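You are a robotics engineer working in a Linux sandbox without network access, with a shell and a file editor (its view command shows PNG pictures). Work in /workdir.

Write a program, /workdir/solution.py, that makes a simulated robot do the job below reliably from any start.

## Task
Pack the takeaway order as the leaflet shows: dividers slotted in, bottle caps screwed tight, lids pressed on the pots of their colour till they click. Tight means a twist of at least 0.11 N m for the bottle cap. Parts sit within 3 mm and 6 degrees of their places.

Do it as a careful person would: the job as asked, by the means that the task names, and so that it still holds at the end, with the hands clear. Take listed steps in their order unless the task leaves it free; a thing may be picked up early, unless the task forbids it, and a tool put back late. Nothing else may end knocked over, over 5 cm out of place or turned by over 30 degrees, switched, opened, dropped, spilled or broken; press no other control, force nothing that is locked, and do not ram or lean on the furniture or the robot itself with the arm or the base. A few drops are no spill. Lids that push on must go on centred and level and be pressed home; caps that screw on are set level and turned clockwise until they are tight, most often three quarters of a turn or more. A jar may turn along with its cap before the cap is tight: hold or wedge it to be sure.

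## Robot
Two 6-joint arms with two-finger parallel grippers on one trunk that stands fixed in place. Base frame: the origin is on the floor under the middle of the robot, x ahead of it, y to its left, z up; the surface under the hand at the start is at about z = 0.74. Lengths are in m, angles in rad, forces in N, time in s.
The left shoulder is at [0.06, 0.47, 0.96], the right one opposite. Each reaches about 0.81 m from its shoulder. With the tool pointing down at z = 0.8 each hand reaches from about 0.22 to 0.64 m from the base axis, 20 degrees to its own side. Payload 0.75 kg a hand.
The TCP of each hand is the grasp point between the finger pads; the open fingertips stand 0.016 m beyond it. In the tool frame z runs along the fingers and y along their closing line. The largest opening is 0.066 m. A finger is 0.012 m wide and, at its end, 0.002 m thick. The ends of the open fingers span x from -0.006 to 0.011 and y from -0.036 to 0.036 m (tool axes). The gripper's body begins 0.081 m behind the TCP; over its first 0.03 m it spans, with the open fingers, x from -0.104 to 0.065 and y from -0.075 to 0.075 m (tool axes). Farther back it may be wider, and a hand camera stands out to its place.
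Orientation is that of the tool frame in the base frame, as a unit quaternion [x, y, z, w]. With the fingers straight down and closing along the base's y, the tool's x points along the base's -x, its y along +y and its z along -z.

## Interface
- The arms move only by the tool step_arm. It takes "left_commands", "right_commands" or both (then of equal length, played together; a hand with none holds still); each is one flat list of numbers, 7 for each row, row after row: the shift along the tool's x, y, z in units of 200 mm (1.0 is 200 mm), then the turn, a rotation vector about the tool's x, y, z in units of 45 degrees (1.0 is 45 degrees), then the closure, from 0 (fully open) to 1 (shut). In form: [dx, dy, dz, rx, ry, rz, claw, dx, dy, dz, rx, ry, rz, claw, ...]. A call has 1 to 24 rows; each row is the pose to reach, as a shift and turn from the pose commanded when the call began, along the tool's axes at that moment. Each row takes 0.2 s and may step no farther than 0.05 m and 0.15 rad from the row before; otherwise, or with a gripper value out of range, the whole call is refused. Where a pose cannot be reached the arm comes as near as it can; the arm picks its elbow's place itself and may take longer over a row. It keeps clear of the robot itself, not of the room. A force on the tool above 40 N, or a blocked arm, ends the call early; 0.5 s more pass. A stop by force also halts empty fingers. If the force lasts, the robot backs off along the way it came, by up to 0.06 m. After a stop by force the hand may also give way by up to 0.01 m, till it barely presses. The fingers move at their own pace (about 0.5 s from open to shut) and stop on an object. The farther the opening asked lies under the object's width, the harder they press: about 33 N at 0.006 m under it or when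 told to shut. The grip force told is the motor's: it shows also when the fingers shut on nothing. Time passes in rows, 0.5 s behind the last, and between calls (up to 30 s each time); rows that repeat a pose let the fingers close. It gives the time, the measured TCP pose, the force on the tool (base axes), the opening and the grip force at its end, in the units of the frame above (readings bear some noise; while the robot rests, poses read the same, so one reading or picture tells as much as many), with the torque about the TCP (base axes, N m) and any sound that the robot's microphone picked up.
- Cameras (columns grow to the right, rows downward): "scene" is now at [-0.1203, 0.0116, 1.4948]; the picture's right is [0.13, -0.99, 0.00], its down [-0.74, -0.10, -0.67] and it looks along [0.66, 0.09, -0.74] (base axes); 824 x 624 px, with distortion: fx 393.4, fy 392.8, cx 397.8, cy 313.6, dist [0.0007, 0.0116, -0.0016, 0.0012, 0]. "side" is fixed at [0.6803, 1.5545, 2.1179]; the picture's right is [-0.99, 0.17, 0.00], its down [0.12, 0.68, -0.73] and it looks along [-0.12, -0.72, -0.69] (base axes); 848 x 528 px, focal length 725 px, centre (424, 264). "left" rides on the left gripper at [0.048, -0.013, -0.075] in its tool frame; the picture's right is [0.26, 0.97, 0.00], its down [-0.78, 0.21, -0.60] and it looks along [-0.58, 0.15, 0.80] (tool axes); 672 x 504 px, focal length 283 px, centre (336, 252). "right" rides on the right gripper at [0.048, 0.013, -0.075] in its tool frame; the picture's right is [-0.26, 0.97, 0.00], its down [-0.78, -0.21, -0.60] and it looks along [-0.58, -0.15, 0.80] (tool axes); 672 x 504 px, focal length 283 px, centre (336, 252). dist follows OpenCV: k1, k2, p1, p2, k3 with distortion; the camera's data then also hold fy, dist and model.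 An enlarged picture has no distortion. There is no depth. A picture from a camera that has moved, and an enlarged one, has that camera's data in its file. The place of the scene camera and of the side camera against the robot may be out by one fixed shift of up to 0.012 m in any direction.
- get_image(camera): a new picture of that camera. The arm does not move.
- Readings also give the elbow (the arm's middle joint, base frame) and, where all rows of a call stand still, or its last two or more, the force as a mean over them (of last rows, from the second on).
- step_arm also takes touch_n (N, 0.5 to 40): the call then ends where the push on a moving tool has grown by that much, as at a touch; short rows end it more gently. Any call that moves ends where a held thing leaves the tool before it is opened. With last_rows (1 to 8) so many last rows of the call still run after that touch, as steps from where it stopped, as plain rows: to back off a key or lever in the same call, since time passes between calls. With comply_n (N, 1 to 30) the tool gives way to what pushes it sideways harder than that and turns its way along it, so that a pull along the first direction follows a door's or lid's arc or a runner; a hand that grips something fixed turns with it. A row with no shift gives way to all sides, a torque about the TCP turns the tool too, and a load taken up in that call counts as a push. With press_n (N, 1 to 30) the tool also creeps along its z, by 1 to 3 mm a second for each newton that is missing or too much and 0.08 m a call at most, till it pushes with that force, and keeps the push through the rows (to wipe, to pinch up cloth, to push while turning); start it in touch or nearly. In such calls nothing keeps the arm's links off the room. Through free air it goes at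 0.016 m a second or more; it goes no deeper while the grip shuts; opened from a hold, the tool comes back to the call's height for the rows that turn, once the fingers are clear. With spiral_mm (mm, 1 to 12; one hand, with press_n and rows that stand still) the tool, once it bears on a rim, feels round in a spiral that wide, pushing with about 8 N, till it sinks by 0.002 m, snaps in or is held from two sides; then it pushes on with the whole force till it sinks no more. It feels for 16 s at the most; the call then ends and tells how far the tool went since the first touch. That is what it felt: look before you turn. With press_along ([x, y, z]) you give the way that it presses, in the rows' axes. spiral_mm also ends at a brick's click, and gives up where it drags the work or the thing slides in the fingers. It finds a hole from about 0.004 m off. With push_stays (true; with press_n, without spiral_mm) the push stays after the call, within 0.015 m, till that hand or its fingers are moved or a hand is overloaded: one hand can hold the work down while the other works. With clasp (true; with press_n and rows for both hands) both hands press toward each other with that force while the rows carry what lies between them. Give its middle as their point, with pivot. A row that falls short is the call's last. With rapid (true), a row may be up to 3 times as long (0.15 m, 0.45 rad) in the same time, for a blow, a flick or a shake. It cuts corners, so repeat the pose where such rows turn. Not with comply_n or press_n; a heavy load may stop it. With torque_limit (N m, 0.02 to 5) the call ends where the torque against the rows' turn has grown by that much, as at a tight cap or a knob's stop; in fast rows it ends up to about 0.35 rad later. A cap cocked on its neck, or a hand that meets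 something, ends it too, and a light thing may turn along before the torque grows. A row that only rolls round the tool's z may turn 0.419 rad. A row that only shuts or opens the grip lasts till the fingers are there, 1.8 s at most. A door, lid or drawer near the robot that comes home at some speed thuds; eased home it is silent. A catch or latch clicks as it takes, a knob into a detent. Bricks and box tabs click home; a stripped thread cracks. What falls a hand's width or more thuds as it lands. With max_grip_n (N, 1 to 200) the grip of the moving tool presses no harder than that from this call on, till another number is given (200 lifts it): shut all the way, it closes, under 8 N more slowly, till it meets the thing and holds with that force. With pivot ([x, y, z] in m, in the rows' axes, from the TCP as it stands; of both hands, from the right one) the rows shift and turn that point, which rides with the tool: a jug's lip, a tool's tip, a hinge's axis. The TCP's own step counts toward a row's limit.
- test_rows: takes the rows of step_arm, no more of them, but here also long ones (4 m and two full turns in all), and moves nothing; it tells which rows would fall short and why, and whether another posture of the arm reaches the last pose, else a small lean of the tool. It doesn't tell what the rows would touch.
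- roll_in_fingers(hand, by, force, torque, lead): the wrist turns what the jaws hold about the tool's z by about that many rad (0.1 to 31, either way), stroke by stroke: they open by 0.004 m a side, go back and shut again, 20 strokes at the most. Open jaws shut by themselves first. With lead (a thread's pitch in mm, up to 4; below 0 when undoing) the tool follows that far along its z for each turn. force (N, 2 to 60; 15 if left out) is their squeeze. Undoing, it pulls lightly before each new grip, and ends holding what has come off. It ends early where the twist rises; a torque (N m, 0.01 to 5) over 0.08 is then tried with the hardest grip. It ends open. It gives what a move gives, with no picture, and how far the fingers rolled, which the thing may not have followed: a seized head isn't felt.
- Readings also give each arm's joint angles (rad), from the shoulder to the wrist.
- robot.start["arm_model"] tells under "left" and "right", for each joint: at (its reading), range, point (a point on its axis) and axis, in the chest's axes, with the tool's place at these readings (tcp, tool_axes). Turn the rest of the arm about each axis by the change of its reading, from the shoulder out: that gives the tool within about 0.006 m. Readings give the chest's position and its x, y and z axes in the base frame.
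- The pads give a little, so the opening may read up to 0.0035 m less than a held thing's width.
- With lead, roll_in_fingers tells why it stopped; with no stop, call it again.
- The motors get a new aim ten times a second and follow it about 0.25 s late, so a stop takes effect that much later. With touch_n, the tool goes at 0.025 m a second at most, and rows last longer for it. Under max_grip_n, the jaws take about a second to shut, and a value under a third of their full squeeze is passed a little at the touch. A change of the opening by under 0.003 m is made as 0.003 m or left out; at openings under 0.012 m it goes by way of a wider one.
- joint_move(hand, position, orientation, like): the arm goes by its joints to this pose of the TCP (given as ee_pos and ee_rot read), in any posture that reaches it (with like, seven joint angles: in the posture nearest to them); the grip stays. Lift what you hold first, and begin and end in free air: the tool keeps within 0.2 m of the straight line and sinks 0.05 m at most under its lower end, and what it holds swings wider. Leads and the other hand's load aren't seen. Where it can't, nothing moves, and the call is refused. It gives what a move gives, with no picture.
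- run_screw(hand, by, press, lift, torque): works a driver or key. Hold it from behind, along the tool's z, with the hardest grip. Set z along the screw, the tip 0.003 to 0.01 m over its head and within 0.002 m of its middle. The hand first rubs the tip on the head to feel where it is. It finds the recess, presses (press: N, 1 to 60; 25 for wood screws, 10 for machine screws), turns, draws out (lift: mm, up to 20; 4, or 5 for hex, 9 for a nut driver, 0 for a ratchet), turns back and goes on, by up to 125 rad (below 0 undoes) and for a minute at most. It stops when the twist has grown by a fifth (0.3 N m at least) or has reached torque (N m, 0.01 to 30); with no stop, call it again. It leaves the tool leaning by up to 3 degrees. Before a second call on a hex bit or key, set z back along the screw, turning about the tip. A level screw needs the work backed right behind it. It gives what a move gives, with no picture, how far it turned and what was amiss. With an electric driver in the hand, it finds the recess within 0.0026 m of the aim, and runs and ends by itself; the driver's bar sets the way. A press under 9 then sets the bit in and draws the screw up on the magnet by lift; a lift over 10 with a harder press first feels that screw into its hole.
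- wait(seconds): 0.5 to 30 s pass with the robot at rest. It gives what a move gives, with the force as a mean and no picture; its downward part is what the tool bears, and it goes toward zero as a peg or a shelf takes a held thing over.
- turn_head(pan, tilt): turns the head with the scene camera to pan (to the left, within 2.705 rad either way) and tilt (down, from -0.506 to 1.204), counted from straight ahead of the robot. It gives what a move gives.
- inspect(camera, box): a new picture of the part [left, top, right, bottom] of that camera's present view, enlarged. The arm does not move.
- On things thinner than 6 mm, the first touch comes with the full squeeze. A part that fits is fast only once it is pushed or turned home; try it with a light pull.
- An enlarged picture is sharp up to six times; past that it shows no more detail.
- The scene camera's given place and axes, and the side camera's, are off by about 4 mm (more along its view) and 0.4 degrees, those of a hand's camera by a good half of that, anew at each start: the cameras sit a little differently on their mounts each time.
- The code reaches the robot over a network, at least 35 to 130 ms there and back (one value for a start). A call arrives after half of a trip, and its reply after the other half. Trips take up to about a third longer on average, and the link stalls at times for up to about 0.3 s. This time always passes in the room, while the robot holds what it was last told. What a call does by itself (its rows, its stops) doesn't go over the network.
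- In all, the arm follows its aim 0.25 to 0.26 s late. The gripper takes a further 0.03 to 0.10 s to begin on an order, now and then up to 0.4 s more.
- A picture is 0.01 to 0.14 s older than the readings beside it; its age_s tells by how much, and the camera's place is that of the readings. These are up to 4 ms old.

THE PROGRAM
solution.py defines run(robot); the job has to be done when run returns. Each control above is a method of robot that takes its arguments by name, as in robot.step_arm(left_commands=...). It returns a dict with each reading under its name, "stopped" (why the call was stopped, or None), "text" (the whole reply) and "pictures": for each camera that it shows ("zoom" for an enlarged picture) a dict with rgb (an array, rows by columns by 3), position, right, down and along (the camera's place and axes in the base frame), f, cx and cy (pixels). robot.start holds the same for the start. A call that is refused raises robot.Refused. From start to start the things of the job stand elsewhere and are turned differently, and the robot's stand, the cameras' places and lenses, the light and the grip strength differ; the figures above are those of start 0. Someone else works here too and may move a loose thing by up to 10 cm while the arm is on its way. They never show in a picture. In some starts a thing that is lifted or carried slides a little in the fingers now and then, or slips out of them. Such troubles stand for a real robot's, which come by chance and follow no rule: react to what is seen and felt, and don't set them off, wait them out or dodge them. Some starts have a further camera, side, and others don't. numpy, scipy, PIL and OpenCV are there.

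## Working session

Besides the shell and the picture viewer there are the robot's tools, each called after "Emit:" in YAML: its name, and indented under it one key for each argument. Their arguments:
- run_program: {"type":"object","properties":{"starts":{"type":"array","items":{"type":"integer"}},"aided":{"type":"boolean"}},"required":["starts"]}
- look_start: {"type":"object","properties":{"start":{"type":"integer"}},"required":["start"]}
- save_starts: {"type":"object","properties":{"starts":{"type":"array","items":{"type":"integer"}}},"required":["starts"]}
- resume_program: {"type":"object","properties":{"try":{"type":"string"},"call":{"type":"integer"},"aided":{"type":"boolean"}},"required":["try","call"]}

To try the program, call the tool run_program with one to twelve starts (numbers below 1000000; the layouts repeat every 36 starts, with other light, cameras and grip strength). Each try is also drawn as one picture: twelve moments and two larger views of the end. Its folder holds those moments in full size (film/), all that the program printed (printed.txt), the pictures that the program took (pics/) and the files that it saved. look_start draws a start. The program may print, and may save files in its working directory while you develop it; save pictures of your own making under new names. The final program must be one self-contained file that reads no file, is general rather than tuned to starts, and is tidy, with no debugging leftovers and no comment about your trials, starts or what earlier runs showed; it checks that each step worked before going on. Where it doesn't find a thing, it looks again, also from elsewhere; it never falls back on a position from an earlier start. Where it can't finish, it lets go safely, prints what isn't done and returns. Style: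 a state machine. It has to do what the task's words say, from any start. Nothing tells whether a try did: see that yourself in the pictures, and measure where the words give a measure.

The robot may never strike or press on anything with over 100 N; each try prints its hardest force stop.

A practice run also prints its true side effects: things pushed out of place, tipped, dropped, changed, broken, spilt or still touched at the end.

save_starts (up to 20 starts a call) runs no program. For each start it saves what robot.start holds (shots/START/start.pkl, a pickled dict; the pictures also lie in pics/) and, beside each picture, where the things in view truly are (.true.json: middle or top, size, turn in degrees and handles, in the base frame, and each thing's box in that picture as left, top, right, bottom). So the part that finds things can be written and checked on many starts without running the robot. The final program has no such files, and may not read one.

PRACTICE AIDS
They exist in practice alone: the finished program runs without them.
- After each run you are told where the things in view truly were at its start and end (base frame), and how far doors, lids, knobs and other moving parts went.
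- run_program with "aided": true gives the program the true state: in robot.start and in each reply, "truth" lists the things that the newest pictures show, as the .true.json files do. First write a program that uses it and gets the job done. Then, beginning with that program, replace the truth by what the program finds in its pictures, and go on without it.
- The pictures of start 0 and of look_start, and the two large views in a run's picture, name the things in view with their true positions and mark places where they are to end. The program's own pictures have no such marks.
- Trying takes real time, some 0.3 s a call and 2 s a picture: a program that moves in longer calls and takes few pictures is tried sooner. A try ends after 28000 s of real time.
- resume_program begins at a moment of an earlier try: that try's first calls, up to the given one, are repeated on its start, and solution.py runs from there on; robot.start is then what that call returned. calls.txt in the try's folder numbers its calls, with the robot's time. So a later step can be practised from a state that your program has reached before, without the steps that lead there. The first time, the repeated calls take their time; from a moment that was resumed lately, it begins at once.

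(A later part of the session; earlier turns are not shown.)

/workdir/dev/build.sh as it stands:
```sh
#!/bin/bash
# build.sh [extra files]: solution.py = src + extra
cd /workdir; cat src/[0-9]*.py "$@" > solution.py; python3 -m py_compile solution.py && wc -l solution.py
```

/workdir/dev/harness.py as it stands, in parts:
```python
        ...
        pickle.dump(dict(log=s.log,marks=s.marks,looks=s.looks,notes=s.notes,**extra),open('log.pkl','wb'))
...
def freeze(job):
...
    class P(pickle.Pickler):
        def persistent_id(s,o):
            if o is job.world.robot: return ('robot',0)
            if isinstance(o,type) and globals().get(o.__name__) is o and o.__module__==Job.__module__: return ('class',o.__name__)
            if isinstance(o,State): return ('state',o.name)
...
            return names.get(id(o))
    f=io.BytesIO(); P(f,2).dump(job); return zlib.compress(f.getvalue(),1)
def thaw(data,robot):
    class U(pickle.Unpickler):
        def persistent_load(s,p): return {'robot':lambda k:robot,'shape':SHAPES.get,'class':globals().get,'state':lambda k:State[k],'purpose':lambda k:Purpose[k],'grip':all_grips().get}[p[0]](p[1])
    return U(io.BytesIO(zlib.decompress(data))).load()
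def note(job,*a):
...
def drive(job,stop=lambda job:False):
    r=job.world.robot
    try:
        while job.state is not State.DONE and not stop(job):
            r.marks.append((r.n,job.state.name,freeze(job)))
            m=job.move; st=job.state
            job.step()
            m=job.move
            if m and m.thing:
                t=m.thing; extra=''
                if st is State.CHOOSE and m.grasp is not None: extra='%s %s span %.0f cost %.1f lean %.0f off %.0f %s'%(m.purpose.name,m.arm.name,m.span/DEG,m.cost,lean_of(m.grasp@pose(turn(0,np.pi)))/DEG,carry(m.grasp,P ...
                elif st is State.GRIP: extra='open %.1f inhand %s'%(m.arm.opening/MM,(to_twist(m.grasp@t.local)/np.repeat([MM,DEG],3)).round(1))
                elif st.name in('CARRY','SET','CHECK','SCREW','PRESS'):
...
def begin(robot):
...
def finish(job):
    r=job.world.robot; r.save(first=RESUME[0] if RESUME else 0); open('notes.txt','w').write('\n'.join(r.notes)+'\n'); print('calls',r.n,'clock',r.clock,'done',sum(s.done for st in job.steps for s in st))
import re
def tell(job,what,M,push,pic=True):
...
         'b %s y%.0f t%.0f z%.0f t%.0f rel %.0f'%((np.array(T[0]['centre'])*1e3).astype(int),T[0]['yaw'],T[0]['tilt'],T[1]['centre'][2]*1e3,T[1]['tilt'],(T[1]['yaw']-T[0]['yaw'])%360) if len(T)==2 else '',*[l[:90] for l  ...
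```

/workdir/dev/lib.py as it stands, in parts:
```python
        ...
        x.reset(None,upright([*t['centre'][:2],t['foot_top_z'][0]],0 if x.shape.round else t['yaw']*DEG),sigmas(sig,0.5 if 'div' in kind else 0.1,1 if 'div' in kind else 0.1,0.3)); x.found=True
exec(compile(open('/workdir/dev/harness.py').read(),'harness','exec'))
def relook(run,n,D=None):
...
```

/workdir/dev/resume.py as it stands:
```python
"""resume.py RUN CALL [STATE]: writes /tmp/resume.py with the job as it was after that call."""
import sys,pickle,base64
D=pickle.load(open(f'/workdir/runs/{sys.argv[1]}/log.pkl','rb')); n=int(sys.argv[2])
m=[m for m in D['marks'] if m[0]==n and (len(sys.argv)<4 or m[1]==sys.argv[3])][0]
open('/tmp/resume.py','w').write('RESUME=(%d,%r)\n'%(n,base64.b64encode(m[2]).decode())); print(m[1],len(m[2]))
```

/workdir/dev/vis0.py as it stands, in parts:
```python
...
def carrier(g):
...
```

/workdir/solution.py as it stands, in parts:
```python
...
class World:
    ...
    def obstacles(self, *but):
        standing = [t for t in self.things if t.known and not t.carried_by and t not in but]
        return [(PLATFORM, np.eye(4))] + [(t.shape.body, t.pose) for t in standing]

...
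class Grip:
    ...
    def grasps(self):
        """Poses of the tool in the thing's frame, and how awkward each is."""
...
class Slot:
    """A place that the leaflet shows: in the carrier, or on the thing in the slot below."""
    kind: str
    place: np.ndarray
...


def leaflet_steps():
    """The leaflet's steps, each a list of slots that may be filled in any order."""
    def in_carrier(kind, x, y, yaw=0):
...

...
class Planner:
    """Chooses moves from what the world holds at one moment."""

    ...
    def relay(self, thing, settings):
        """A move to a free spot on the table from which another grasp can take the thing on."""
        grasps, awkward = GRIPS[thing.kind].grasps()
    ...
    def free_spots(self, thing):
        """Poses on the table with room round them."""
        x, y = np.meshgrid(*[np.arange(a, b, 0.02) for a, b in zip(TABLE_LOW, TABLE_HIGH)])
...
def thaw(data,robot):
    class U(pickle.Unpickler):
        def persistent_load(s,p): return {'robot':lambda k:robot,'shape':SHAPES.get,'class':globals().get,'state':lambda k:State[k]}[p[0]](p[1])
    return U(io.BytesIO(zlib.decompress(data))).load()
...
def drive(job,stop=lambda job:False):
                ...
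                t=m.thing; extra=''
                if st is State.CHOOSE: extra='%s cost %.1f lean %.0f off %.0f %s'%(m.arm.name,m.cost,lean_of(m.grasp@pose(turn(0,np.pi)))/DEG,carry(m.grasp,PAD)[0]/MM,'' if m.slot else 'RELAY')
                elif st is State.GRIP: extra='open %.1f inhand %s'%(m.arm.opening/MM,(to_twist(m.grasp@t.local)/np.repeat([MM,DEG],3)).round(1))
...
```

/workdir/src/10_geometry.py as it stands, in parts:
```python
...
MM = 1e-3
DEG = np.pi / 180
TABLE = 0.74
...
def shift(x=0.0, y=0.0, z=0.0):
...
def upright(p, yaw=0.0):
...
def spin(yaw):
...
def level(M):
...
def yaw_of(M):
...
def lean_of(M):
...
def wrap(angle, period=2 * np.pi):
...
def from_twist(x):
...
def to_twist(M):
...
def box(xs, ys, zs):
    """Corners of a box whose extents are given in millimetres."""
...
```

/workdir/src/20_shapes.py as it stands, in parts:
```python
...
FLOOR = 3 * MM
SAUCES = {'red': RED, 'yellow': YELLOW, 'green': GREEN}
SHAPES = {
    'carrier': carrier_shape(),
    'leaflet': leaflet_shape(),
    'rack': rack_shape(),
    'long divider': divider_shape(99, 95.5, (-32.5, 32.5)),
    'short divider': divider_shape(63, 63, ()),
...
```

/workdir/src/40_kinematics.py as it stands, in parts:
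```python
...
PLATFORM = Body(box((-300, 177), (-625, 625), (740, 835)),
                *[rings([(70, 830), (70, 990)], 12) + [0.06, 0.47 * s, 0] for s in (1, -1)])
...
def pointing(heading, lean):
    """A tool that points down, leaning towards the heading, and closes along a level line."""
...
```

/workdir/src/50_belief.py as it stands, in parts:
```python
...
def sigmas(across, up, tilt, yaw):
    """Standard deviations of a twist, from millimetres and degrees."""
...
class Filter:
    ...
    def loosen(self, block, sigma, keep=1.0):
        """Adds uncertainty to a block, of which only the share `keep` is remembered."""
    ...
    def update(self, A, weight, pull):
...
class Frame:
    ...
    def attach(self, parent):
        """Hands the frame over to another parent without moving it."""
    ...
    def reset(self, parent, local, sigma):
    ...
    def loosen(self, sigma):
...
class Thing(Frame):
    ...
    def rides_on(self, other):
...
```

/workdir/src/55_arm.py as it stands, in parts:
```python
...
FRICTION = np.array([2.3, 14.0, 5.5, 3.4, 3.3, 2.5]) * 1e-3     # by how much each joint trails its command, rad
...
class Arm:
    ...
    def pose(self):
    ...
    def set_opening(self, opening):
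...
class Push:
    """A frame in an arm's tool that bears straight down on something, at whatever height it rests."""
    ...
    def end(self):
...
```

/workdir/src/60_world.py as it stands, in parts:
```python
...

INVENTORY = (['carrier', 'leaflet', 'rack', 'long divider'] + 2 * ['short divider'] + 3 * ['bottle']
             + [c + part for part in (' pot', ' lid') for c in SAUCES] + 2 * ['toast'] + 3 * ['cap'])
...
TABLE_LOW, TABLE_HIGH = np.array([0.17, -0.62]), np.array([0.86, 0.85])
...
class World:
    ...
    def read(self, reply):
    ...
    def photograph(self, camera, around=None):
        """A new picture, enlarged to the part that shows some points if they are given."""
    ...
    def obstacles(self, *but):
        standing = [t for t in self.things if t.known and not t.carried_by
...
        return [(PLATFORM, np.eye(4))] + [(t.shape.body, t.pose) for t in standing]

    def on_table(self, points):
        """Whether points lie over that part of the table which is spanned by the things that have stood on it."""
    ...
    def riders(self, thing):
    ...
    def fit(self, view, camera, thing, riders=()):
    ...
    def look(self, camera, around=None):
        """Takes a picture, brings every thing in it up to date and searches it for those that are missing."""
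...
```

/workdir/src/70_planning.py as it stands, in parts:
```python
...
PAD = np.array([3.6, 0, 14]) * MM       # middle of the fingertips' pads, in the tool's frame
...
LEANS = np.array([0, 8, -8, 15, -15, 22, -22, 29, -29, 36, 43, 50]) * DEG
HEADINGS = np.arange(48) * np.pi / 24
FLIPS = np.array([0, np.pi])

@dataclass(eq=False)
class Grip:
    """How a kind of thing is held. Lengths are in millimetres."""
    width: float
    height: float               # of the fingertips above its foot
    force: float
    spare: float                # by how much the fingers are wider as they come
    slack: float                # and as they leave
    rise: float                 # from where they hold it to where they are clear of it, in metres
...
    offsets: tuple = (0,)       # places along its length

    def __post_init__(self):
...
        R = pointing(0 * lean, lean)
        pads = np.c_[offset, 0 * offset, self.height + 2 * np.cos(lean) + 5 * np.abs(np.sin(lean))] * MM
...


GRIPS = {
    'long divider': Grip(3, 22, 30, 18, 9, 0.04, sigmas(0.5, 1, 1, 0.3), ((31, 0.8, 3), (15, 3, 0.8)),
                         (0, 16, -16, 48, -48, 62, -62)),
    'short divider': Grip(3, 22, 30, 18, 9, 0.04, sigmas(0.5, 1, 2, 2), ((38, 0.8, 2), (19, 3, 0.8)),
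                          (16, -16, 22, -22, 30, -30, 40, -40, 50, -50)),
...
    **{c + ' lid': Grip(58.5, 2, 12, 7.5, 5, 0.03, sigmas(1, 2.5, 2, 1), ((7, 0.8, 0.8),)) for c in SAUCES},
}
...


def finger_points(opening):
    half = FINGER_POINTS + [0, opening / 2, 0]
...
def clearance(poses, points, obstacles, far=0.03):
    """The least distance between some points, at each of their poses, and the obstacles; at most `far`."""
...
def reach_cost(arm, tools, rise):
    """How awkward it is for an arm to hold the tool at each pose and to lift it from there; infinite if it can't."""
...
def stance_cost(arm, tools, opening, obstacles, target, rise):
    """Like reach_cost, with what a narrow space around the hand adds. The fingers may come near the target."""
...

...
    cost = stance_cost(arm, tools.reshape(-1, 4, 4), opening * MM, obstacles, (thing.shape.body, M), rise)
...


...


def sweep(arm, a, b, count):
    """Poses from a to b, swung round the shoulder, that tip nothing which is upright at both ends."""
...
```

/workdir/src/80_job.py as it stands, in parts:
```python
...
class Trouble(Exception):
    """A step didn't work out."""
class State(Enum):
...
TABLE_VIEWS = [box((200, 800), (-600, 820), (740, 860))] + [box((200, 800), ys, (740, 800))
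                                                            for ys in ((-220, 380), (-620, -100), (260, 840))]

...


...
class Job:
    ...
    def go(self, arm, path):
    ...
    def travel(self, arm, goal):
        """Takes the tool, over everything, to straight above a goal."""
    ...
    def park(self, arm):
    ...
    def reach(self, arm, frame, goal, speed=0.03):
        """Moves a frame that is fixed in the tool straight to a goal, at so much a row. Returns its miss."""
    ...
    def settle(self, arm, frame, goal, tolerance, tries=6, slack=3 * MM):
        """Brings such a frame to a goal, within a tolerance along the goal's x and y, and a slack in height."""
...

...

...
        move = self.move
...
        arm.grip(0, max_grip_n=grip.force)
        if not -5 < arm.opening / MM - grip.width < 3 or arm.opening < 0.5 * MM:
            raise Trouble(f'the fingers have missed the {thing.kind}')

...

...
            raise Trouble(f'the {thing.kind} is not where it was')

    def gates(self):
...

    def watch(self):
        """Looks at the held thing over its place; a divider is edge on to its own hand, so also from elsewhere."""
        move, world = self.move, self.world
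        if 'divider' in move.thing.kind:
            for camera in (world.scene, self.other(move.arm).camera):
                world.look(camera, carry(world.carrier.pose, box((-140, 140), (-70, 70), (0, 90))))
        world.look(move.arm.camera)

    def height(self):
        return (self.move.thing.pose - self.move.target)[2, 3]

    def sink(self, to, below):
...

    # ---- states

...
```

```bash
cd /workdir; python3 - <<'E'
def sub(fn,a,b,c=1):
    s=open(fn).read(); assert a in s,(fn,a); open(fn,'w').write(s.replace(a,b) if c==0 else s.replace(a,b,c))
P='src/70_planning.py'
s=open(P).read()
a=s.index('@dataclass\nclass Grip'); b=s.index('def finger_points')
s=s[:a]+'''@dataclass(eq=False)
class Grip:
    """How a kind of thing is held. Lengths are in millimetres."""
    width: float
    height: float               # of the fingertips above its foot
    force: float
    spare: float                # by how much the fingers are wider as they come
    slack: float                # and as they leave
    rise: float                 # from where they hold it to where they are clear of it, in metres
    play: np.ndarray = None     # standard deviations of its pose in its place
    gates: tuple = ()           # heights over its place at which it enters something, with tolerances along x and y
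    offsets: tuple = (0,)       # places along its length

    def __post_init__(self):
        lean, offset = (v.ravel() for v in np.meshgrid(LEANS, self.offsets))
        R = pointing(0 * lean, lean)
        pads = np.c_[offset, 0 * offset, self.height + 2 * np.cos(lean) + 5 * np.abs(np.sin(lean))] * MM
        self.grasps = pose(R, pads - R @ PAD)       # the tool in the thing's frame
        self.awkward = (lean / (22 * DEG)) ** 2 + (offset / 30) ** 2


GRIPS = {
    'long divider': Grip(3, 22, 30, 18, 9, 0.04, sigmas(0.5, 1, 1, 0.3), ((31, 0.8, 3), (15, 3, 0.8)),
                         (0, 16, -16, 48, -48, 62, -62)),
    'short divider': Grip(3, 22, 30, 18, 9, 0.04, sigmas(0.5, 1, 2, 2), ((38, 0.8, 2), (19, 3, 0.8)),
                          (16, -16, 22, -22, 30, -30, 40, -40, 50, -50)),
    'toast': Grip(29, 52, 5, 24, 12, 0.05, sigmas(2.5, 0.7, 1.5, 1.5), ((38, 3, 1.5),), (0, 12, -12, 24, -24)),
    'bottle': Grip(54, 62, 25, 12, 9, 0.07, sigmas(2, 0.5, 0.7, 1), ((38, 2, 2),)),
    'cap': Grip(36, 3, 20, 18, 10, 0.035, sigmas(0.7, 2, 2, 1), ((8, 0.8, 0.8),)),
    **{c + ' pot': Grip(51, 39, 12, 14, 7, 0.035, sigmas(2, 0.5, 0.7, 1), ((38, 3, 3),)) for c in SAUCES},
    **{c + ' lid': Grip(58.5, 2, 12, 7.5, 5, 0.03, sigmas(1, 2.5, 2, 1), ((7, 0.8, 0.8),)) for c in SAUCES},
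}
BY_CAP = replace(GRIPS['bottle'], width=36, height=112, force=60, spare=18, slack=12, rise=0.035)
BY_LID = replace(GRIPS['red pot'], width=58.5, height=47, spare=7.5, slack=5, rise=0.03)
TWIST = Grip(36, 4.5, 60, 18, 14, 0.035)
THUMB = Grip(0, 10, 10, 0, 0, 0.035)


'''+s[b:]
a=s.index('def stances'); b=s.index('def sweep')
s=s[:a]+'''def stances(arm, thing, grip, M, opening, obstacles, rise):
    """The cost of each grasp of a thing that stands at M, for each way in which it may be turned."""
    tools = M @ spin(turns_of(thing))[None] @ grip.grasps[:, None]
    cost = stance_cost(arm, tools.reshape(-1, 4, 4), opening * MM, obstacles, (thing.shape.body, M), rise)
    return cost.reshape(len(grip.grasps), -1)


def turns_of(thing):
    return HEADINGS if thing.shape.round else FLIPS


'''+s[b:]
open(P,'w').write(s)

sub('src/60_world.py','''        standing = [t for t in self.things if t.known and not t.carried_by and t not in but]
''','''        standing = [t for t in self.things if t.known and not t.carried_by
                    and not any(t is other or t.rides_on(other) for other in but)]
''')
E
cat > src/75_order.py <<'E'


# ------------------------------------------------------------------------------------------------------- order

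COLUMNS = (-65, 0, 65)
CAP_REST = 112.5 * MM           # of a loose cap's foot above the bottle's
LID_REST = 45 * MM
RELAY_COST = 6.0


@dataclass(eq=False)
class Slot:
    """A place that the leaflet shows: in the carrier, or on the thing in the slot below."""
    kind: str
    place: np.ndarray
    below: 'Slot' = None
    thing: Thing = None
    fast: bool = False          # whether the cap is tight or the lid has clicked
    turned: float = 0.0
    nudges: int = 0

    @property
    def miss(self):
        """How far, and by what angle, the thing is off its place."""
        middle, M = self.thing.shape.body.middle, inv(self.place) @ self.thing.local
        yaw = 0 if self.thing.shape.round else wrap(yaw_of(M), np.pi)
        return norm((carry(M, middle) - middle)[:2 if self.below else 3]), np.hypot(lean_of(M), yaw)

    def holds(self, distance, angle):
        if self.thing is None:
            return False
        return self.fast if self.below else self.miss[0] < distance and self.miss[1] < angle

    @property
    def done(self):
        """The tolerance leaves a margin for what the cameras can't tell, and less of it after each correction."""
        return self.holds(min(2.0 + 0.3 * self.nudges, 2.9) * MM, 4.5 * DEG)


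def leaflet_steps():
    """The leaflet's steps, each a list of slots that may be filled in any order."""
    def in_carrier(kind, x, y, yaw=0):
        return Slot(kind, upright((x * MM, y * MM, FLOOR), yaw * DEG))

    bottles = [in_carrier('bottle', x, 32.5) for x in COLUMNS]
    pots = [in_carrier(colour + ' pot', x, -32.5) for colour, x in zip(SAUCES, COLUMNS)]
    return [[in_carrier('long divider', 0, 0)],
            [in_carrier('short divider', x, 0, 90) for x in (-32.5, 32.5)],
            [in_carrier('toast', x, 0, 90) for x in (-117, 117)],
            bottles,
            [Slot('cap', shift(z=CAP_REST), bottle) for bottle in bottles],
            pots,
            [Slot(colour + ' lid', shift(z=LID_REST), pot) for colour, pot in zip(SAUCES, pots)]]


class Purpose(Enum):
    BRING = auto()
    NUDGE = auto()
    SCREW = auto()
    PRESS = auto()


@dataclass
class Move:
    """One arm takes one thing to a place, which is in the frame of `onto` or else on the table, or works on it."""
    cost: float
    thing: Thing = None
    arm: Arm = None
    grip: Grip = None
    grasp: np.ndarray = None    # the tool in the thing's frame
    pick_turn: float = 0.0      # of that frame about the thing's axis, where it stands
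    set_turn: float = 0.0       # and where it is to go
    onto: Thing = None
    place: np.ndarray = None
    slot: Slot = None
    purpose: Purpose = Purpose.BRING
    span: float = 0.0           # by how much the hand can turn a cap

    @property
    def source(self):
        return level(self.thing.pose) @ spin(self.pick_turn)

    @property
    def target(self):
        return level(self.place if self.onto is None else self.onto.pose @ self.place) @ spin(self.set_turn)


def cheapest(moves):
    return min(moves, key=lambda move: move.cost, default=Move(np.inf))


class Planner:
    """Chooses moves from what the world holds at one moment."""

    def __init__(self, world):
        self.world = world
        self.pickings = {}

    def picking(self, arm, thing, grip=None):
        grip = grip or GRIPS[thing.kind]
        if (arm, thing, grip) not in self.pickings:
            opening = grip.width + (grip.slack if thing.slot and not thing.slot.below else grip.spare)
            self.pickings[arm, thing, grip] = stances(arm, thing, grip, level(thing.pose), opening,
                                                      self.world.obstacles(thing), grip.rise)
        return self.pickings[arm, thing, grip]

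    def setting(self, arm, thing, M, obstacles=None):
        grip = GRIPS[thing.kind]
        obstacles = self.world.obstacles(thing) if obstacles is None else obstacles
        return stances(arm, thing, grip, level(M), grip.width + grip.slack, obstacles, 0.05)

    @staticmethod
    def join(arm, thing, picking, setting, grip=None):
        grip, turns = grip or GRIPS[thing.kind], turns_of(thing)
        cost = grip.awkward + picking.min(1) + setting.min(1)
        k = cost.argmin()
        return Move(cost[k], thing, arm, grip, grip.grasps[k], turns[picking[k].argmin()], turns[setting[k].argmin()])

    def free_things(self, kind):
        return [thing for thing in self.world.things if thing.kind == kind and thing.known and not thing.slot]

    def next_move(self, slot):
        onto = slot.below.thing if slot.below else self.world.carrier
        if slot.thing is None:
            move = self.fill(slot, onto.pose @ slot.place)
            if move.place is not None:
                return move
        elif slot.kind == 'cap':
            move = cheapest(self.stroke(arm, slot.thing) for arm in self.world.arms)
        elif slot.below:
            move = replace(self.on_the_spot(slot.thing, THUMB), purpose=Purpose.PRESS)
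        else:
            closed = any(rider.slot.fast for rider in self.world.riders(slot.thing))
            grip = GRIPS[slot.kind] if not closed else BY_CAP if slot.kind == 'bottle' else BY_LID
            move = replace(self.on_the_spot(slot.thing, grip), purpose=Purpose.NUDGE)
        if slot.thing and move.thing:
            turned = yaw_of(move.source) - yaw_of(onto.pose @ slot.place)
            move.set_turn = turned if slot.thing.shape.round else np.pi * np.round(turned / np.pi)
        return replace(move, onto=onto, place=slot.place, slot=slot)

    def on_the_spot(self, thing, grip):
        pickings = {arm: self.picking(arm, thing, grip) for arm in self.world.arms}
        return cheapest(self.join(arm, thing, cost, cost, grip) for arm, cost in pickings.items())

    def stroke(self, arm, cap):
        """The grasp from which an arm can turn a cap far clockwise with little effort."""
        cost, count = self.picking(arm, cap, TWIST), len(HEADINGS)
        along = cost[:, (np.arange(count)[:, None] - np.arange(count)) % count]
        steps = np.arange(count)
        effort = np.cumsum(np.where(along < 12, along, np.inf), -1) / (steps + 1) + TWIST.awkward[:, None, None]
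        effort = np.where(steps >= 4, 0.5 * effort + count / np.maximum(steps, 1), np.inf)
        k, first, length = np.unravel_index(effort.argmin(), effort.shape)
        return Move(effort.min(), cap, arm, TWIST, TWIST.grasps[k], HEADINGS[first], purpose=Purpose.SCREW,
                    span=HEADINGS[length])

    def fill(self, slot, M):
        """The best first move towards filling a slot, whose pose is M."""
        things, arms = self.free_things(slot.kind), self.world.arms
        settings = {arm: self.setting(arm, things[0], M) for arm in arms if things}
        best = cheapest(self.join(arm, thing, self.picking(arm, thing), settings[arm]) for arm in arms for thing in things)
        if best.cost > RELAY_COST + 4 and 'divider' not in slot.kind:
            best = cheapest([best] + [self.relay(thing, settings) for thing in things])
        return best

    def relay(self, thing, settings):
        """A move to a free spot on the table from which another grasp can take the thing on."""
        grip, spots = GRIPS[thing.kind], self.free_spots(thing)
        first = min(self.world.arms, key=lambda arm: (grip.awkward + self.picking(arm, thing).min(1)).min())
        second = min(self.world.arms, key=lambda arm: (grip.awkward + settings[arm].min(1)).min())
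        turns = HEADINGS[::4] if thing.shape.round else FLIPS
        tools = spots[:, None, None] @ spin(turns)[None, :, None] @ grip.grasps[None, None]
        bound = sum((reach_cost(arm, tools, 0.05).min(1) + grip.awkward + other.min(1)).min(1)
                    for arm, other in ((first, self.picking(first, thing)), (second, settings[second])))
        best = Move(np.inf)
        for k in np.argsort(bound)[:12]:
            if bound[k] + RELAY_COST < best.cost:
                there = [stances(arm, thing, grip, spots[k], grip.width + grip.spare, self.world.obstacles(thing), grip.rise)
                         for arm in (first, second)]
                move = self.join(first, thing, self.picking(first, thing), there[0])
                cost = RELAY_COST + move.cost + self.join(second, thing, there[1], settings[second]).cost
                if cost < best.cost:
                    best = replace(move, cost=cost, place=spots[k])
        return best

    def free_spots(self, thing):
        """Poses on the table with room round them."""
        x, y = np.meshgrid(*[np.arange(a, b, 0.02) for a, b in zip(TABLE_LOW, TABLE_HIGH)])
        yaws = np.zeros(1) if thing.shape.round else np.arange(6) * np.pi / 6
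        spots = upright(np.c_[x.ravel(), y.ravel(), np.full(x.size, TABLE)][:, None], yaws).reshape(-1, 4, 4)
        spots = spots[self.world.on_table(carry(spots, thing.shape.body.corners * [0.6, 1, 1])).all(1)]
        return spots[clearance(spots, thing.shape.skin, self.world.obstacles(thing)) > 0.01]
E
python3 - <<'E'
s=open('/workdir/src/80_job.py').read()
a=s.index('    # ---- states')
s=s[:a]+'''    # ---- handling

    def take(self):
        """Lowers the open fingers round the thing, with a last look on the way, and closes them."""
        move = self.move
        arm, thing, grip, frame = move.arm, move.thing, move.grip, inv(move.grasp)
        room = np.array([4, np.clip((arm.opening / MM - grip.width) / 2 - 2.5, 1, 3)]) * MM
        above = shift(z=max(self.top(thing) - grip.height * MM, 0) + 7 * MM)
        self.reach(arm, frame, above @ move.source, 0.012)
        self.sight(4 * MM)
        self.settle(arm, frame, above @ move.source, room, slack=4 * MM)
        self.settle(arm, frame, move.source, np.array([2, 1.2]) * MM, slack=2 * MM)
        arm.grip(0, max_grip_n=grip.force)
        if not -5 < arm.opening / MM - grip.width < 3 or arm.opening < 0.5 * MM:
            raise Trouble(f'the fingers have missed the {thing.kind}')

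    def top(self, thing):
        return max(carry(inv(thing.pose) @ t.pose, t.shape.body.high)[2] for t in [thing, *self.world.riders(thing)])

    def sight(self, within):
        """Makes sure with the hand's camera that the thing still stands about where it was."""
        thing, planned = self.move.thing, self.move.thing.position
        self.world.look(self.move.arm.camera)
        if not thing.known or not (thing.fit and thing.fit.good) or norm(thing.position - planned) > within:
            raise Trouble(f'the {thing.kind} is not where it was')

    def gates(self):
        return np.array(self.move.grip.gates if self.move.slot else ()).reshape(-1, 3) * MM

    def watch(self):
        """Looks at the held thing over its place; a divider is edge on to its own hand, so also from elsewhere."""
        move, world = self.move, self.world
        if 'divider' in move.thing.kind:
            for camera in (world.scene, self.other(move.arm).camera):
                world.look(camera, carry(world.carrier.pose, box((-140, 140), (-70, 70), (0, 90))))
        world.look(move.arm.camera)

    def height(self):
        return (self.move.thing.pose - self.move.target)[2, 3]

    def sink(self, to, below):
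        """Lowers the held thing towards a height, leaning on it a little if need be. Tells whether it got below another."""
        move = self.move
        for extra in (0, 2 * MM, 4 * MM):
            self.reach(move.arm, move.thing.local, shift(z=to - extra) @ move.target, 0.006)
            note(self, '   sink', round(to / MM), extra / MM, (carry(inv(move.target), move.thing.position) / MM).round(1), move.arm.force)
            if self.height() < below or move.arm.force[2] > BLOCKED:
                break
        return self.height() < below

    def line_up(self, height, tolerance, slack=3 * MM):
        move = self.move
        n = self.world.robot.n
        ok = self.settle(move.arm, move.thing.local, shift(z=height) @ move.target, tolerance, slack=slack)
        note(self, '   settle', ok, self.world.robot.n - n, (carry(inv(move.target), move.thing.position) / MM).round(1))

    def enter(self, gate, *tolerance):
        """Lines the held thing up just above an opening and lowers it through."""
        self.line_up(gate + 6 * MM, tolerance)
        return self.sink(gate - 6 * MM, gate - 3 * MM)

    def land(self):
        """Stands the held thing on its place; where nothing guides it, it is lined up just above that."""
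        move = self.move
        if 'long' in move.thing.kind or move.slot and move.slot.below:
            return self.sink(-1 * MM, 2 * MM)
        tolerance = (1 if move.slot else 4) * MM
        for _ in range(3):
            self.line_up(3.5 * MM, tolerance, 2 * MM)
            if not self.sink(-1 * MM, 1.5 * MM):
                return False
            if norm((move.thing.pose - move.target)[:2, 3]) < 1.5 * tolerance:
                break
        return True

    # ---- states

    def survey(self):
        world = self.world
        for arm in world.arms:
            self.park(arm)
        for region in TABLE_VIEWS:
            world.look(world.scene, region)
        for arm in world.arms:
            world.look(arm.camera)
        missing = [thing.kind for thing in world.things if not thing.known]
        if missing:
            raise Trouble(f'not found: {missing}')
        return State.CHOOSE if self.move else State.ARRANGE

    def arrange(self):
        """Either long side of the carrier may be its back: takes the one that leaves the hands more room."""
        world, planner = self.world, Planner(self.world)
        costs = []
        for flip in FLIPS:
            obstacles, cost = [(PLATFORM, np.eye(4)), (world.carrier.shape.body, world.carrier.pose)], 0.0
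            for slot in itertools.chain(*self.steps):
                M = world.carrier.pose @ spin(flip) @ (slot.below.place if slot.below else np.eye(4)) @ slot.place
                thing = planner.free_things(slot.kind)[0]
                cost += min(100, *[(GRIPS[slot.kind].awkward + planner.setting(arm, thing, M, obstacles).min(1)).min()
                                   for arm in world.arms]) * (3 if slot.kind == 'cap' else 1)
                obstacles.append((thing.shape.body, M))
            costs.append(cost)
        for slot in itertools.chain(*self.steps):
            if not slot.below:
                slot.place = spin(FLIPS[np.argmin(costs)]) @ slot.place
        return State.CHOOSE

    def choose(self):
        """Of the leaflet's present step, what is begun comes first, and then the slot that is hardest to fill."""
        planner = Planner(self.world)
        for step in self.steps:
            slots = [slot for slot in step if not slot.done]
            moves = [planner.next_move(slot) for slot in [slot for slot in slots if slot.thing][:1] or slots]
            if moves:
                self.move = max(moves, key=lambda move: move.cost)
                if not np.isfinite(self.move.cost):
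                    raise Trouble(f'no hand can get at the {self.move.slot.kind}')
                return State.APPROACH
        return State.REVIEW

    def approach(self):
        move = self.move
        arm, grip = move.arm, move.grip
        self.park(self.other(arm))
        arm.set_opening((grip.width + (grip.slack if move.purpose is Purpose.NUDGE else grip.spare)) * MM)
        self.travel(arm, shift(z=grip.rise) @ move.source @ move.grasp)
        for _ in range(3):
            self.sight(15 * MM)
            hover = shift(z=grip.rise) @ move.source
            if norm((arm.pose @ inv(move.grasp) - hover)[:3, 3]) < 8 * MM:
                break
            self.reach(arm, inv(move.grasp), hover, 0.015)
        return {Purpose.SCREW: State.SCREW, Purpose.PRESS: State.PRESS}.get(move.purpose, State.GRIP)

    def grip(self):
        move, world = self.move, self.world
        arm, thing = move.arm, move.thing
        self.take()
        off = to_twist(move.grasp @ inv(arm.pose) @ move.source)
        for rider in world.riders(thing):
            rider.local = spin(-move.pick_turn) @ rider.local
        thing.reset(arm, inv(move.grasp) @ from_twist(off * [1, 0, 1, 0, 1, 0]), IN_HAND)
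        arm.held = thing
        if move.purpose is Purpose.NUDGE:
            move.slot.nudges += 1
            world.look(arm.camera)
            return State.SET
        self.go(arm, [shift(z=0.03) @ arm.pose])
        world.look(arm.camera)
        return State.CARRY

    def carry(self):
        move, world = self.move, self.world
        arm, thing = move.arm, move.thing
        hover = shift(z=self.gates()[:, 0].max(initial=0) + 10 * MM)
        self.travel(arm, hover @ move.target @ inv(thing.local))
        world.look(arm.camera)
        for _ in range(3):
            self.reach(arm, thing.local, hover @ move.target, 0.015)
            self.watch()
            if norm((thing.pose - hover @ move.target)[:3, 3]) < 5 * MM:
                break
        return State.SET

    def set(self):
        """Takes the thing down through every opening to its place. Where it catches, it goes back up and looks again."""
        move, world, gates = self.move, self.world, self.gates()
        arm, thing = move.arm, move.thing
        for _ in range(6):
            if all(self.enter(*gate) for gate in gates[gates[:, 0] < self.height()]) and self.land():
                return State.RELEASE
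            passed = gates[gates[:, 0] > self.height() - 6 * MM, 0]
            self.reach(arm, thing.local, shift(z=max([self.height(), *passed[-1:]]) + 8 * MM) @ move.target)
            world.carrier.loosen(sigmas(1.5, 0, 0, 0.7))
            thing.loosen(np.array([0.7, 0.2, 1.5, 5, 50, 5]) * MM)
            self.watch()
        raise Trouble(f'the {thing.kind} does not go in')

    def release(self):
        move, world = self.move, self.world
        arm, thing, grip = move.arm, move.thing, move.grip
        arm.lag = np.clip(arm.lag, -FRICTION, FRICTION)
        arm.grip((grip.width + grip.slack) * MM)
        if arm.held and move.slot:
            thing.reset(move.onto, move.place @ spin(move.set_turn), grip.play)
            move.slot.thing, thing.slot = thing, move.slot
        elif arm.held:
            thing.attach(None)
            thing.loosen(sigmas(1, 1.5, 1.5, 1))
        arm.held = None
        self.go(arm, [shift(z=grip.rise) @ arm.pose])
        return State.CHECK

    def screw(self):
        """One stroke. The hand bears down so that the bottle stays put; a cap that twice resists the twist is tight."""
        move = self.move
        arm, slot = move.arm, move.slot
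        self.take()
        axis = self.world.carrier.pose @ slot.below.place
        goal = upright(axis[:3, 3], yaw_of(move.source))
        force = min(SCREW_PRESS * max(1, slot.turned / (4 * np.pi)), 1.5 * SCREW_PRESS)
        push = Push(arm, inv(move.grasp))
        for share in (1 / 3, 2 / 3, 1):
            push.step(np.array([goal, goal]), share * force)
        tell(self, 'pressed', goal, push)
        turned = stops = 0
        while turned < move.span - 20 * DEG and stops < 2:
            angles = np.arange(turned, min(move.span + 0.01, turned + (45 if stops else 160) * DEG), 5 * DEG if stops else 7.5 * DEG)
            reply = push.step(goal @ spin(-angles), force, torque_limit=TIGHT)
            turned += wrap(yaw_of(goal) - yaw_of(arm.pose @ push.frame) - turned)
            tell(self, 'turned %.0f' % ((slot.turned + turned) / DEG), goal, push)
            stops = stops + 1 if reply['stopped'] else 0
            if stops == 1:
                push.step(goal @ spin(-np.array([turned, turned - 1 * DEG])), force)
                tell(self, 'eased', goal, push)
        push.end()
        slot.turned += turned
        slot.fast = stops == 2
        return State.RELEASE

    def press(self):
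        """Presses on the lid's middle with the shut fingers, ever harder, till it clicks."""
        move = self.move
        arm, frame, goal = move.arm, inv(move.grasp), move.source
        self.settle(arm, frame, shift(z=5 * MM) @ goal, 1.5 * MM, slack=2 * MM)
        self.reach(arm, frame, shift(z=-1 * MM) @ goal, 0.006)
        push = Push(arm, frame)
        for force in range(4, 37, 4):
            reply = push.step(np.array([goal, goal]), force)
            tell(self, 'press %d' % force, goal, push)
            move.slot.fast = 'click' in reply['text']
            if move.slot.fast or reply['stopped']:
                break
        push.end()
        return State.RELEASE

    def check(self):
        """Looks at what the hand has left, and at what it may have disturbed."""
        move, world = self.move, self.world
        if move.slot:
            world.carrier.loosen(sigmas(2, 0, 0, 1))
            for thing in world.riders(world.carrier):
                near = thing is move.thing or move.thing.rides_on(thing)
                thing.loosen(GRIPS[thing.kind].play * (0.6 if near else 0.15))
        world.look(move.arm.camera)
        return State.CHOOSE

    def review(self):
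        for arm in self.world.arms:
            self.park(arm)
        return State.DONE

    def recover(self):
        return State.DONE
'''
s=s.replace('''BLOCKED = 12.0      # N
''','''IN_HAND = np.array([1, 0.5, 1, 15, 25, 10]) * MM
BLOCKED = 12.0          # N
SCREW_PRESS = 18.0      # N
TIGHT = 0.17            # N m
''')
open('/workdir/src/80_job.py','w').write(s)
h=open('/workdir/dev/harness.py').read()
h=h.replace("    names={id(v):('shape',k) for k,v in SHAPES.items()}\n","    names={id(v):('shape',k) for k,v in SHAPES.items()}; names.update({id(v):('grip',k) for k,v in all_grips().items()})\n")
h=h.replace("def freeze(job):","def all_grips(): return {**GRIPS,**{k:v for k,v in globals().items() if isinstance(v,Grip)}}\ndef freeze(job):")
h=h.replace("            if isinstance(o,State): return ('state',o.name)\n","            if isinstance(o,State): return ('state',o.name)\n            if isinstance(o,Purpose): return ('purpose',o.name)\n")
h=h.replace("'state':lambda k:State[k]}","'state':lambda k:State[k],'purpose':lambda k:Purpose[k],'grip':all_grips().get}")
h=h.replace("extra='%s cost %.1f lean %.0f off %.0f %s'%(m.arm.name,","extra='%s %s span %.0f cost %.1f lean %.0f off %.0f %s'%(m.purpose.name,m.arm.name,m.span/DEG,")
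h=h.replace("if st is State.CHOOSE: extra=","if st is State.CHOOSE and m.grasp is not None: extra=")
h+='''import re
def tell(job,what,M,push,pic=True):
    w=job.world; r=w.robot.last; a=push.arm; pic=pic and w.robot.truth is not None
    if pic: w.photograph(w.scene,carry(job.move.thing.pose,box((-50,50),(-50,50),(-110,40))))
    T=sorted([t for t in w.robot.truth if 'div' not in t['name'] and norm(np.array(t['centre'][:2])-M[:2,3])<.02],key=lambda t:t['centre'][2]) if pic else []
    note(job,'   ',what,'d',((a.pose@push.frame-job.move.thing.pose)[:3,3]/MM).round(1),'F',a.force.round(),'Tz %.2f'%a.torque[2],(r['stopped'] or '')[:40],
         'b %s y%.0f t%.0f z%.0f t%.0f rel %.0f'%((np.array(T[0]['centre'])*1e3).astype(int),T[0]['yaw'],T[0]['tilt'],T[1]['centre'][2]*1e3,T[1]['tilt'],(T[1]['yaw']-T[0]['yaw'])%360) if len(T)==2 else '',*[l[:90] for l in r['text'].split('\\n') if not re.match('left|right|chest|head|clock',l)])
'''
open('/workdir/dev/harness.py','w').write(h)
E
cat > dev/x_run.py <<'E'
def run(robot):
    job=begin(robot); drive(job,lambda j: j.world.robot.n>globals().get('STOP',1e9)); finish(job)
E
cat > /tmp/x_old.py <<'E'
def run(robot):
    job=begin(robot); m=job.move; m.grip=GRIPS['cap']
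    for st in job.steps:
        for s in st:
            s.__dict__.pop('done',None)
            if s.kind=='cap': s.place=shift(z=CAP_REST)
    m.place=m.slot.place; job.state=State.RELEASE
    drive(job,lambda j: j.world.robot.n>800); finish(job)
E
python3 dev/resume.py 014_start9 209 SCREW;  dev/build.sh dev/harness.py /tmp/resume.py /tmp/x_old.py
```

```text
SCREW 270093
1982 solution.py
```

Emit:
resume_program:
  try: "014_start9"
  call: 209
  aided: true

```text
start 9: the program ran to its end; ended at 1152 s after 601 calls; force stops 0; side effects: to bottle is still touched; to cap is still touched; picture: runs/018_start9/film.png
truly, at the start (base frame, m): takeaway carrier middle [0.456, 0.255, 0.757], turned -177.0 degrees; long divider middle [0.339, -0.097, 0.766], turned -91.0 degrees; short divider middle [0.259, -0.096, 0.766], turned -91.0 degrees; short divider middle [0.299, -0.097, 0.766], turned -91.0 degrees; ayran bottle middle [0.564, 0.077, 0.8], turned 3.0 degrees; ayran bottle middle [0.506, 0.448, 0.8], turned -164.0 degrees; ayran bottle middle [0.557, 0.643, 0.8], turned 52.0 degrees; relish pot middle [0.505, -0.323, 0.766], turned -10.0 degrees; mustard pot middle [0.678, -0.203, 0.766], turned 85.0 degrees; herb dip pot middle [0.572, -0.012, 0.766], turned -116.0 degrees; wrapped toast middle [0.329, 0.496, 0.78], turned 53.0 degrees; wrapped toast middle [0.329, 0.594, 0.78], turned 170.0 degrees; bottle cap middle [0.236, 0.275, 0.747], turned -171.0 degrees; bottle cap middle [0.393, 0.681, 0.747], turned 63.0 degrees; bottle cap middle [0.282, 0.707, 0.747], turned 55.0 degrees; red pot lid middle [0.418, -0.023, 0.745], turned 155.0 degrees
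truly, at the end (base frame, m): takeaway carrier middle [0.453, 0.253, 0.757], turned -180.0 degrees; long divider middle [0.453, 0.253, 0.762], turned 0.0 degrees; short divider middle [0.486, 0.253, 0.762], turned -90.0 degrees; short divider middle [0.421, 0.253, 0.762], turned -90.0 degrees; ayran bottle middle [0.453, 0.285, 0.803], turned 48.0 degrees; ayran bottle middle [0.515, 0.283, 0.803], turned 91.0 degrees; ayran bottle middle [0.387, 0.286, 0.803], turned -103.0 degrees; relish pot middle [0.505, -0.323, 0.766], turned -10.0 degrees; mustard pot middle [0.678, -0.203, 0.766], turned 85.0 degrees; herb dip pot middle [0.572, -0.012, 0.766], turned -116.0 degrees; wrapped toast middle [0.336, 0.253, 0.783], turned -90.0 degrees; wrapped toast middle [0.571, 0.254, 0.783], turned 91.0 degrees; bottle cap middle [0.236, 0.275, 0.747], turned -171.0 degrees; bottle cap middle [0.387, 0.286, 0.859], turned 65.0 degrees; bottle cap middle [0.515, 0.283, 0.859], turned 97.0 degrees; red pot lid middle [0.418, -0.023, 0.745], turned 155.0 degrees
calls 810 clock 1151.7 done 10
```

```bash
cd /workdir; cut -c1-230 runs/018_start9/notes.txt | grep -v "^ *[0-9]* *[0-9.]* *\(sink\|settle\)" | grep -v "APPROACH\|RELEASE" | cut -c1-5,13- | sed 's/  */ /g' | head -64
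```

```text
 212 CHECK cap err [-0. 0. 0.2 -0.4 0.3 0. ] fit 80/89
 212 CHOOSE toast NUDGE left span 0 cost 0.5 lean 8 off 12 
 222 GRIP toast open 28.1 inhand [ 1. -0. 0.3 -0.1 0.3 -0.1] fit 86/99
 229 SET toast err [ 0.4 0.2 -0.6 -0. -0. -0.1] fit 86/99
 232 CHECK toast err [-0.6 -0.1 -0.1 -0.2 0.1 0.1] fit 109/111
 232 CHOOSE cap SCREW left span 322 cost 1.4 lean 0 off 0 
 247 pressed d [-0.2 0. -1.4] F [ 6. -3. 21.] Tz 0.08 b [389 284 803] y18 t0 z863 t0 rel 348
 249 turned 157 d [ 0.1 -0.6 -2.5] F [-1. 2. 18.] Tz 0.11 b [389 283 803] y17 t0 z862 t0 rel 192
 251 turned 315 d [-3. -1.4 -3.8] F [ 6. -4. 8.] Tz 0.01 b [386 283 803] y12 t0 z860 t0 rel 39
 252 SCREW cap err [ 0.2 0.1 0.2 1.3 1.1 -157.5] fit 88/98
 255 CHECK cap err [ 0.1 0.2 -1. 0.6 1.3 -157.5] fit 83/88
 255 CHOOSE cap SCREW left span 322 cost 1.4 lean 0 off 0 
 268 pressed d [0.9 0. 0.6] F [-4. 1. 22.] Tz 0.08 b [386 283 803] y12 t0 z860 t0 rel 40
 270 turned 472 d [ 2.8 -0.7 -1. ] F [-3. 2. 17.] Tz 0.07 b [388 282 803] y11 t1 z859 t1 rel 245
 272 turned 629 d [ 0.8 1.6 -1.5] F [ 8. -5. 7.] Tz 0.22 b [387 284 803] y-87 t0 z859 t0 rel 186
 273 SCREW cap err [ 0.1 0.1 -1.7 0. 0.3 -157.5] fit 84/96
 276 CHECK cap err [ 0.1 0.1 -2.7 -0.5 0.3 -157.5] fit 81/87
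 276 CHOOSE bottle NUDGE left span 0 cost 0.0 lean 0 off 0 
 286 GRIP bottle open 53.3 inhand [ 1.1 -0.2 0.5 -0.1 -0.3 0.1] fit 54/74
 290 SET bottle err [ 0.7 0.3 0.4 -0.2 -0. -0.1] fit 54/74
 293 CHECK bottle err [ 0.7 0.1 -0. -0.1 -0.1 -0. ] fit 72/92
 293 CHOOSE cap SCREW left span 322 cost 1.4 lean 0 off 0 
 305 pressed d [ 0.6 -0.6 0.4] F [ 8. -5. 22.] Tz 0.08 b [389 283 803] y-88 t0 z858 t0 rel 187
 307 turned 785 d [1.1 0.8 0.3] F [-4. 1. 16.] Tz 0.16 b [392 283 803] y134 t0 z858 t0 rel 169
 309 turned 943 d [-3.8 1.8 0.2] F [ 7. -5. 11.] Tz 0.10 b [384 285 803] y-23 t0 z858 t0 rel 168
 310 SCREW cap err [ 0.3 0.2 -4.1 0.6 0.8 -157.5] fit 89/98
 313 CHECK cap err [ 0.2 0.2 -3.9 0.2 0.7 -157.6] fit 82/87
 313 CHOOSE bottle NUDGE left span 0 cost 0.0 lean 0 off 0 
 324 GRIP bottle open 53.3 inhand [ 1.5 0.3 1.2 0.3 -0.4 0. ] fit 56/71
 327 SET bottle err [ 1.2 0.3 -0.3 0. -0.2 0.2] fit 56/71
 330 CHECK bottle err [ 1.7 0.2 0. -0.1 -0.1 0. ] fit 75/88
 330 CHOOSE cap SCREW left span 322 cost 1.4 lean 0 off 0 
 344 pressed d [-0.2 0.6 -1. ] F [ 6. -2. 22.] Tz 0.08 b [389 283 803] y-24 t0 z858 t0 rel 169
 346 turned 1098 d [-1.1 2.1 -0.7] F [-2. 2. 22.] Tz 0.32 b [389 284 803] y-179 t0 z858 t0 rel 169
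 348 turned 1256 d [-5.5 -2.1 -0.8] F [ 7. -6. 10.] Tz 0.09 b [384 281 803] y23 t0 z859 t0 rel 169
 349 SCREW cap err [ 0.3 0.1 -4.2 0.5 0.2 -157.5] fit 87/100
 352 CHECK cap err [ 0.2 0.2 -3.9 0.3 -0.2 -157.5] fit 78/87
 352 CHOOSE bottle NUDGE left span 0 cost 0.0 lean 0 off 0 
 362 GRIP bottle open 53.3 inhand [ 0.7 -0. 1.4 0. -0.3 0.1] fit 48/69
 368 SET bottle err [ 0.2 0.1 0.5 0.1 0. -0.1] fit 48/69
 371 CHECK bottle err [-0.2 0. -0. -0. -0.1 -0. ] fit 73/90
 371 CHOOSE cap SCREW left span 322 cost 1.4 lean 0 off 0 
 383 pressed d [ 0.2 0.5 -0.8] F [ 2. 0. 28.] Tz 0.06 b [387 284 803] y23 t0 z858 t0 rel 169
 385 turned 1412 d [ 1.7 2.4 -6.3] F [-6. 4. 19.] Tz 0.21 b [388 286 803] y-119 t0 z858 t0 rel 169
 387 turned 1570 d [-2.8 -2.6 -8.3] F [ 4. -4. 14.] Tz 0.13 b [385 281 803] y85 t0 z858 t0 rel 169
 388 SCREW cap err [ 0.2 0.1 -4.2 1. 0.9 -157.5] fit 84/97
 391 CHECK cap err [ 0.2 0.3 -3.9 0.7 0.4 -157.4] fit 84/92
 391 CHOOSE bottle NUDGE left span 0 cost 0.0 lean 0 off 0 
 402 GRIP bottle open 52.9 inhand [ 1.1 0. 0.5 0.1 -0.6 0.1] fit 53/74
 407 SET bottle err [-1.2 0.3 0.6 0. -0.1 -0.1] fit 53/74
 410 CHECK bottle err [-1.3 0.5 0. -0.1 -0.1 0. ] fit 68/90
 410 CHOOSE cap SCREW left span 322 cost 1.4 lean 0 off 0 
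 423 pressed d [ 0.5 0.1 -2.8] F [-4. 2. 31.] Tz 0.09 b [387 284 803] y85 t0 z858 t1 rel 169
 425 turned 1725 d [ 4.5 -0. -8.6] F [-5. 4. 18.] Tz 0.27 b [390 285 803] y-59 t0 z858 t0 rel 168
 427 turned 1883 d [-2.3 -4.8 -8.4] F [-1. -1. 14.] Tz 0.24 b [384 280 803] y144 t0 z858 t0 rel 168
 428 SCREW cap err [ 0.2 0.1 -4.3 0.9 1. -157.5] fit 83/98
 431 CHECK cap err [ 0.2 0.3 -3.9 0.7 0.6 -157.5] fit 84/91
 431 CHOOSE bottle NUDGE left span 0 cost 0.0 lean 0 off 0 
 443 GRIP bottle open 53.3 inhand [ 0. 0.2 -0.1 0.2 -0.1 0.1] fit 55/73
 448 SET bottle err [ 1.3 -0.7 0.4 -0.1 -0. -0.3] fit 55/73
 451 CHECK bottle err [ 1.5 -0.6 -0. -0.1 -0.1 0. ] fit 69/88
 451 CHOOSE cap SCREW left span 322 cost 1.4 lean 0 off 0 
 463 pressed d [-0.7 1.1 1.1] F [ 9. -6. 28.] Tz 0.07 b [388 284 803] y143 t1 z858 t1 rel 169
 465 turned 2039 d [-1.9 5.6 -2.9] F [ 0. 1. 22.] Tz 0.28 b [387 288 803] y-1 t0 z858 t0 rel 169
```

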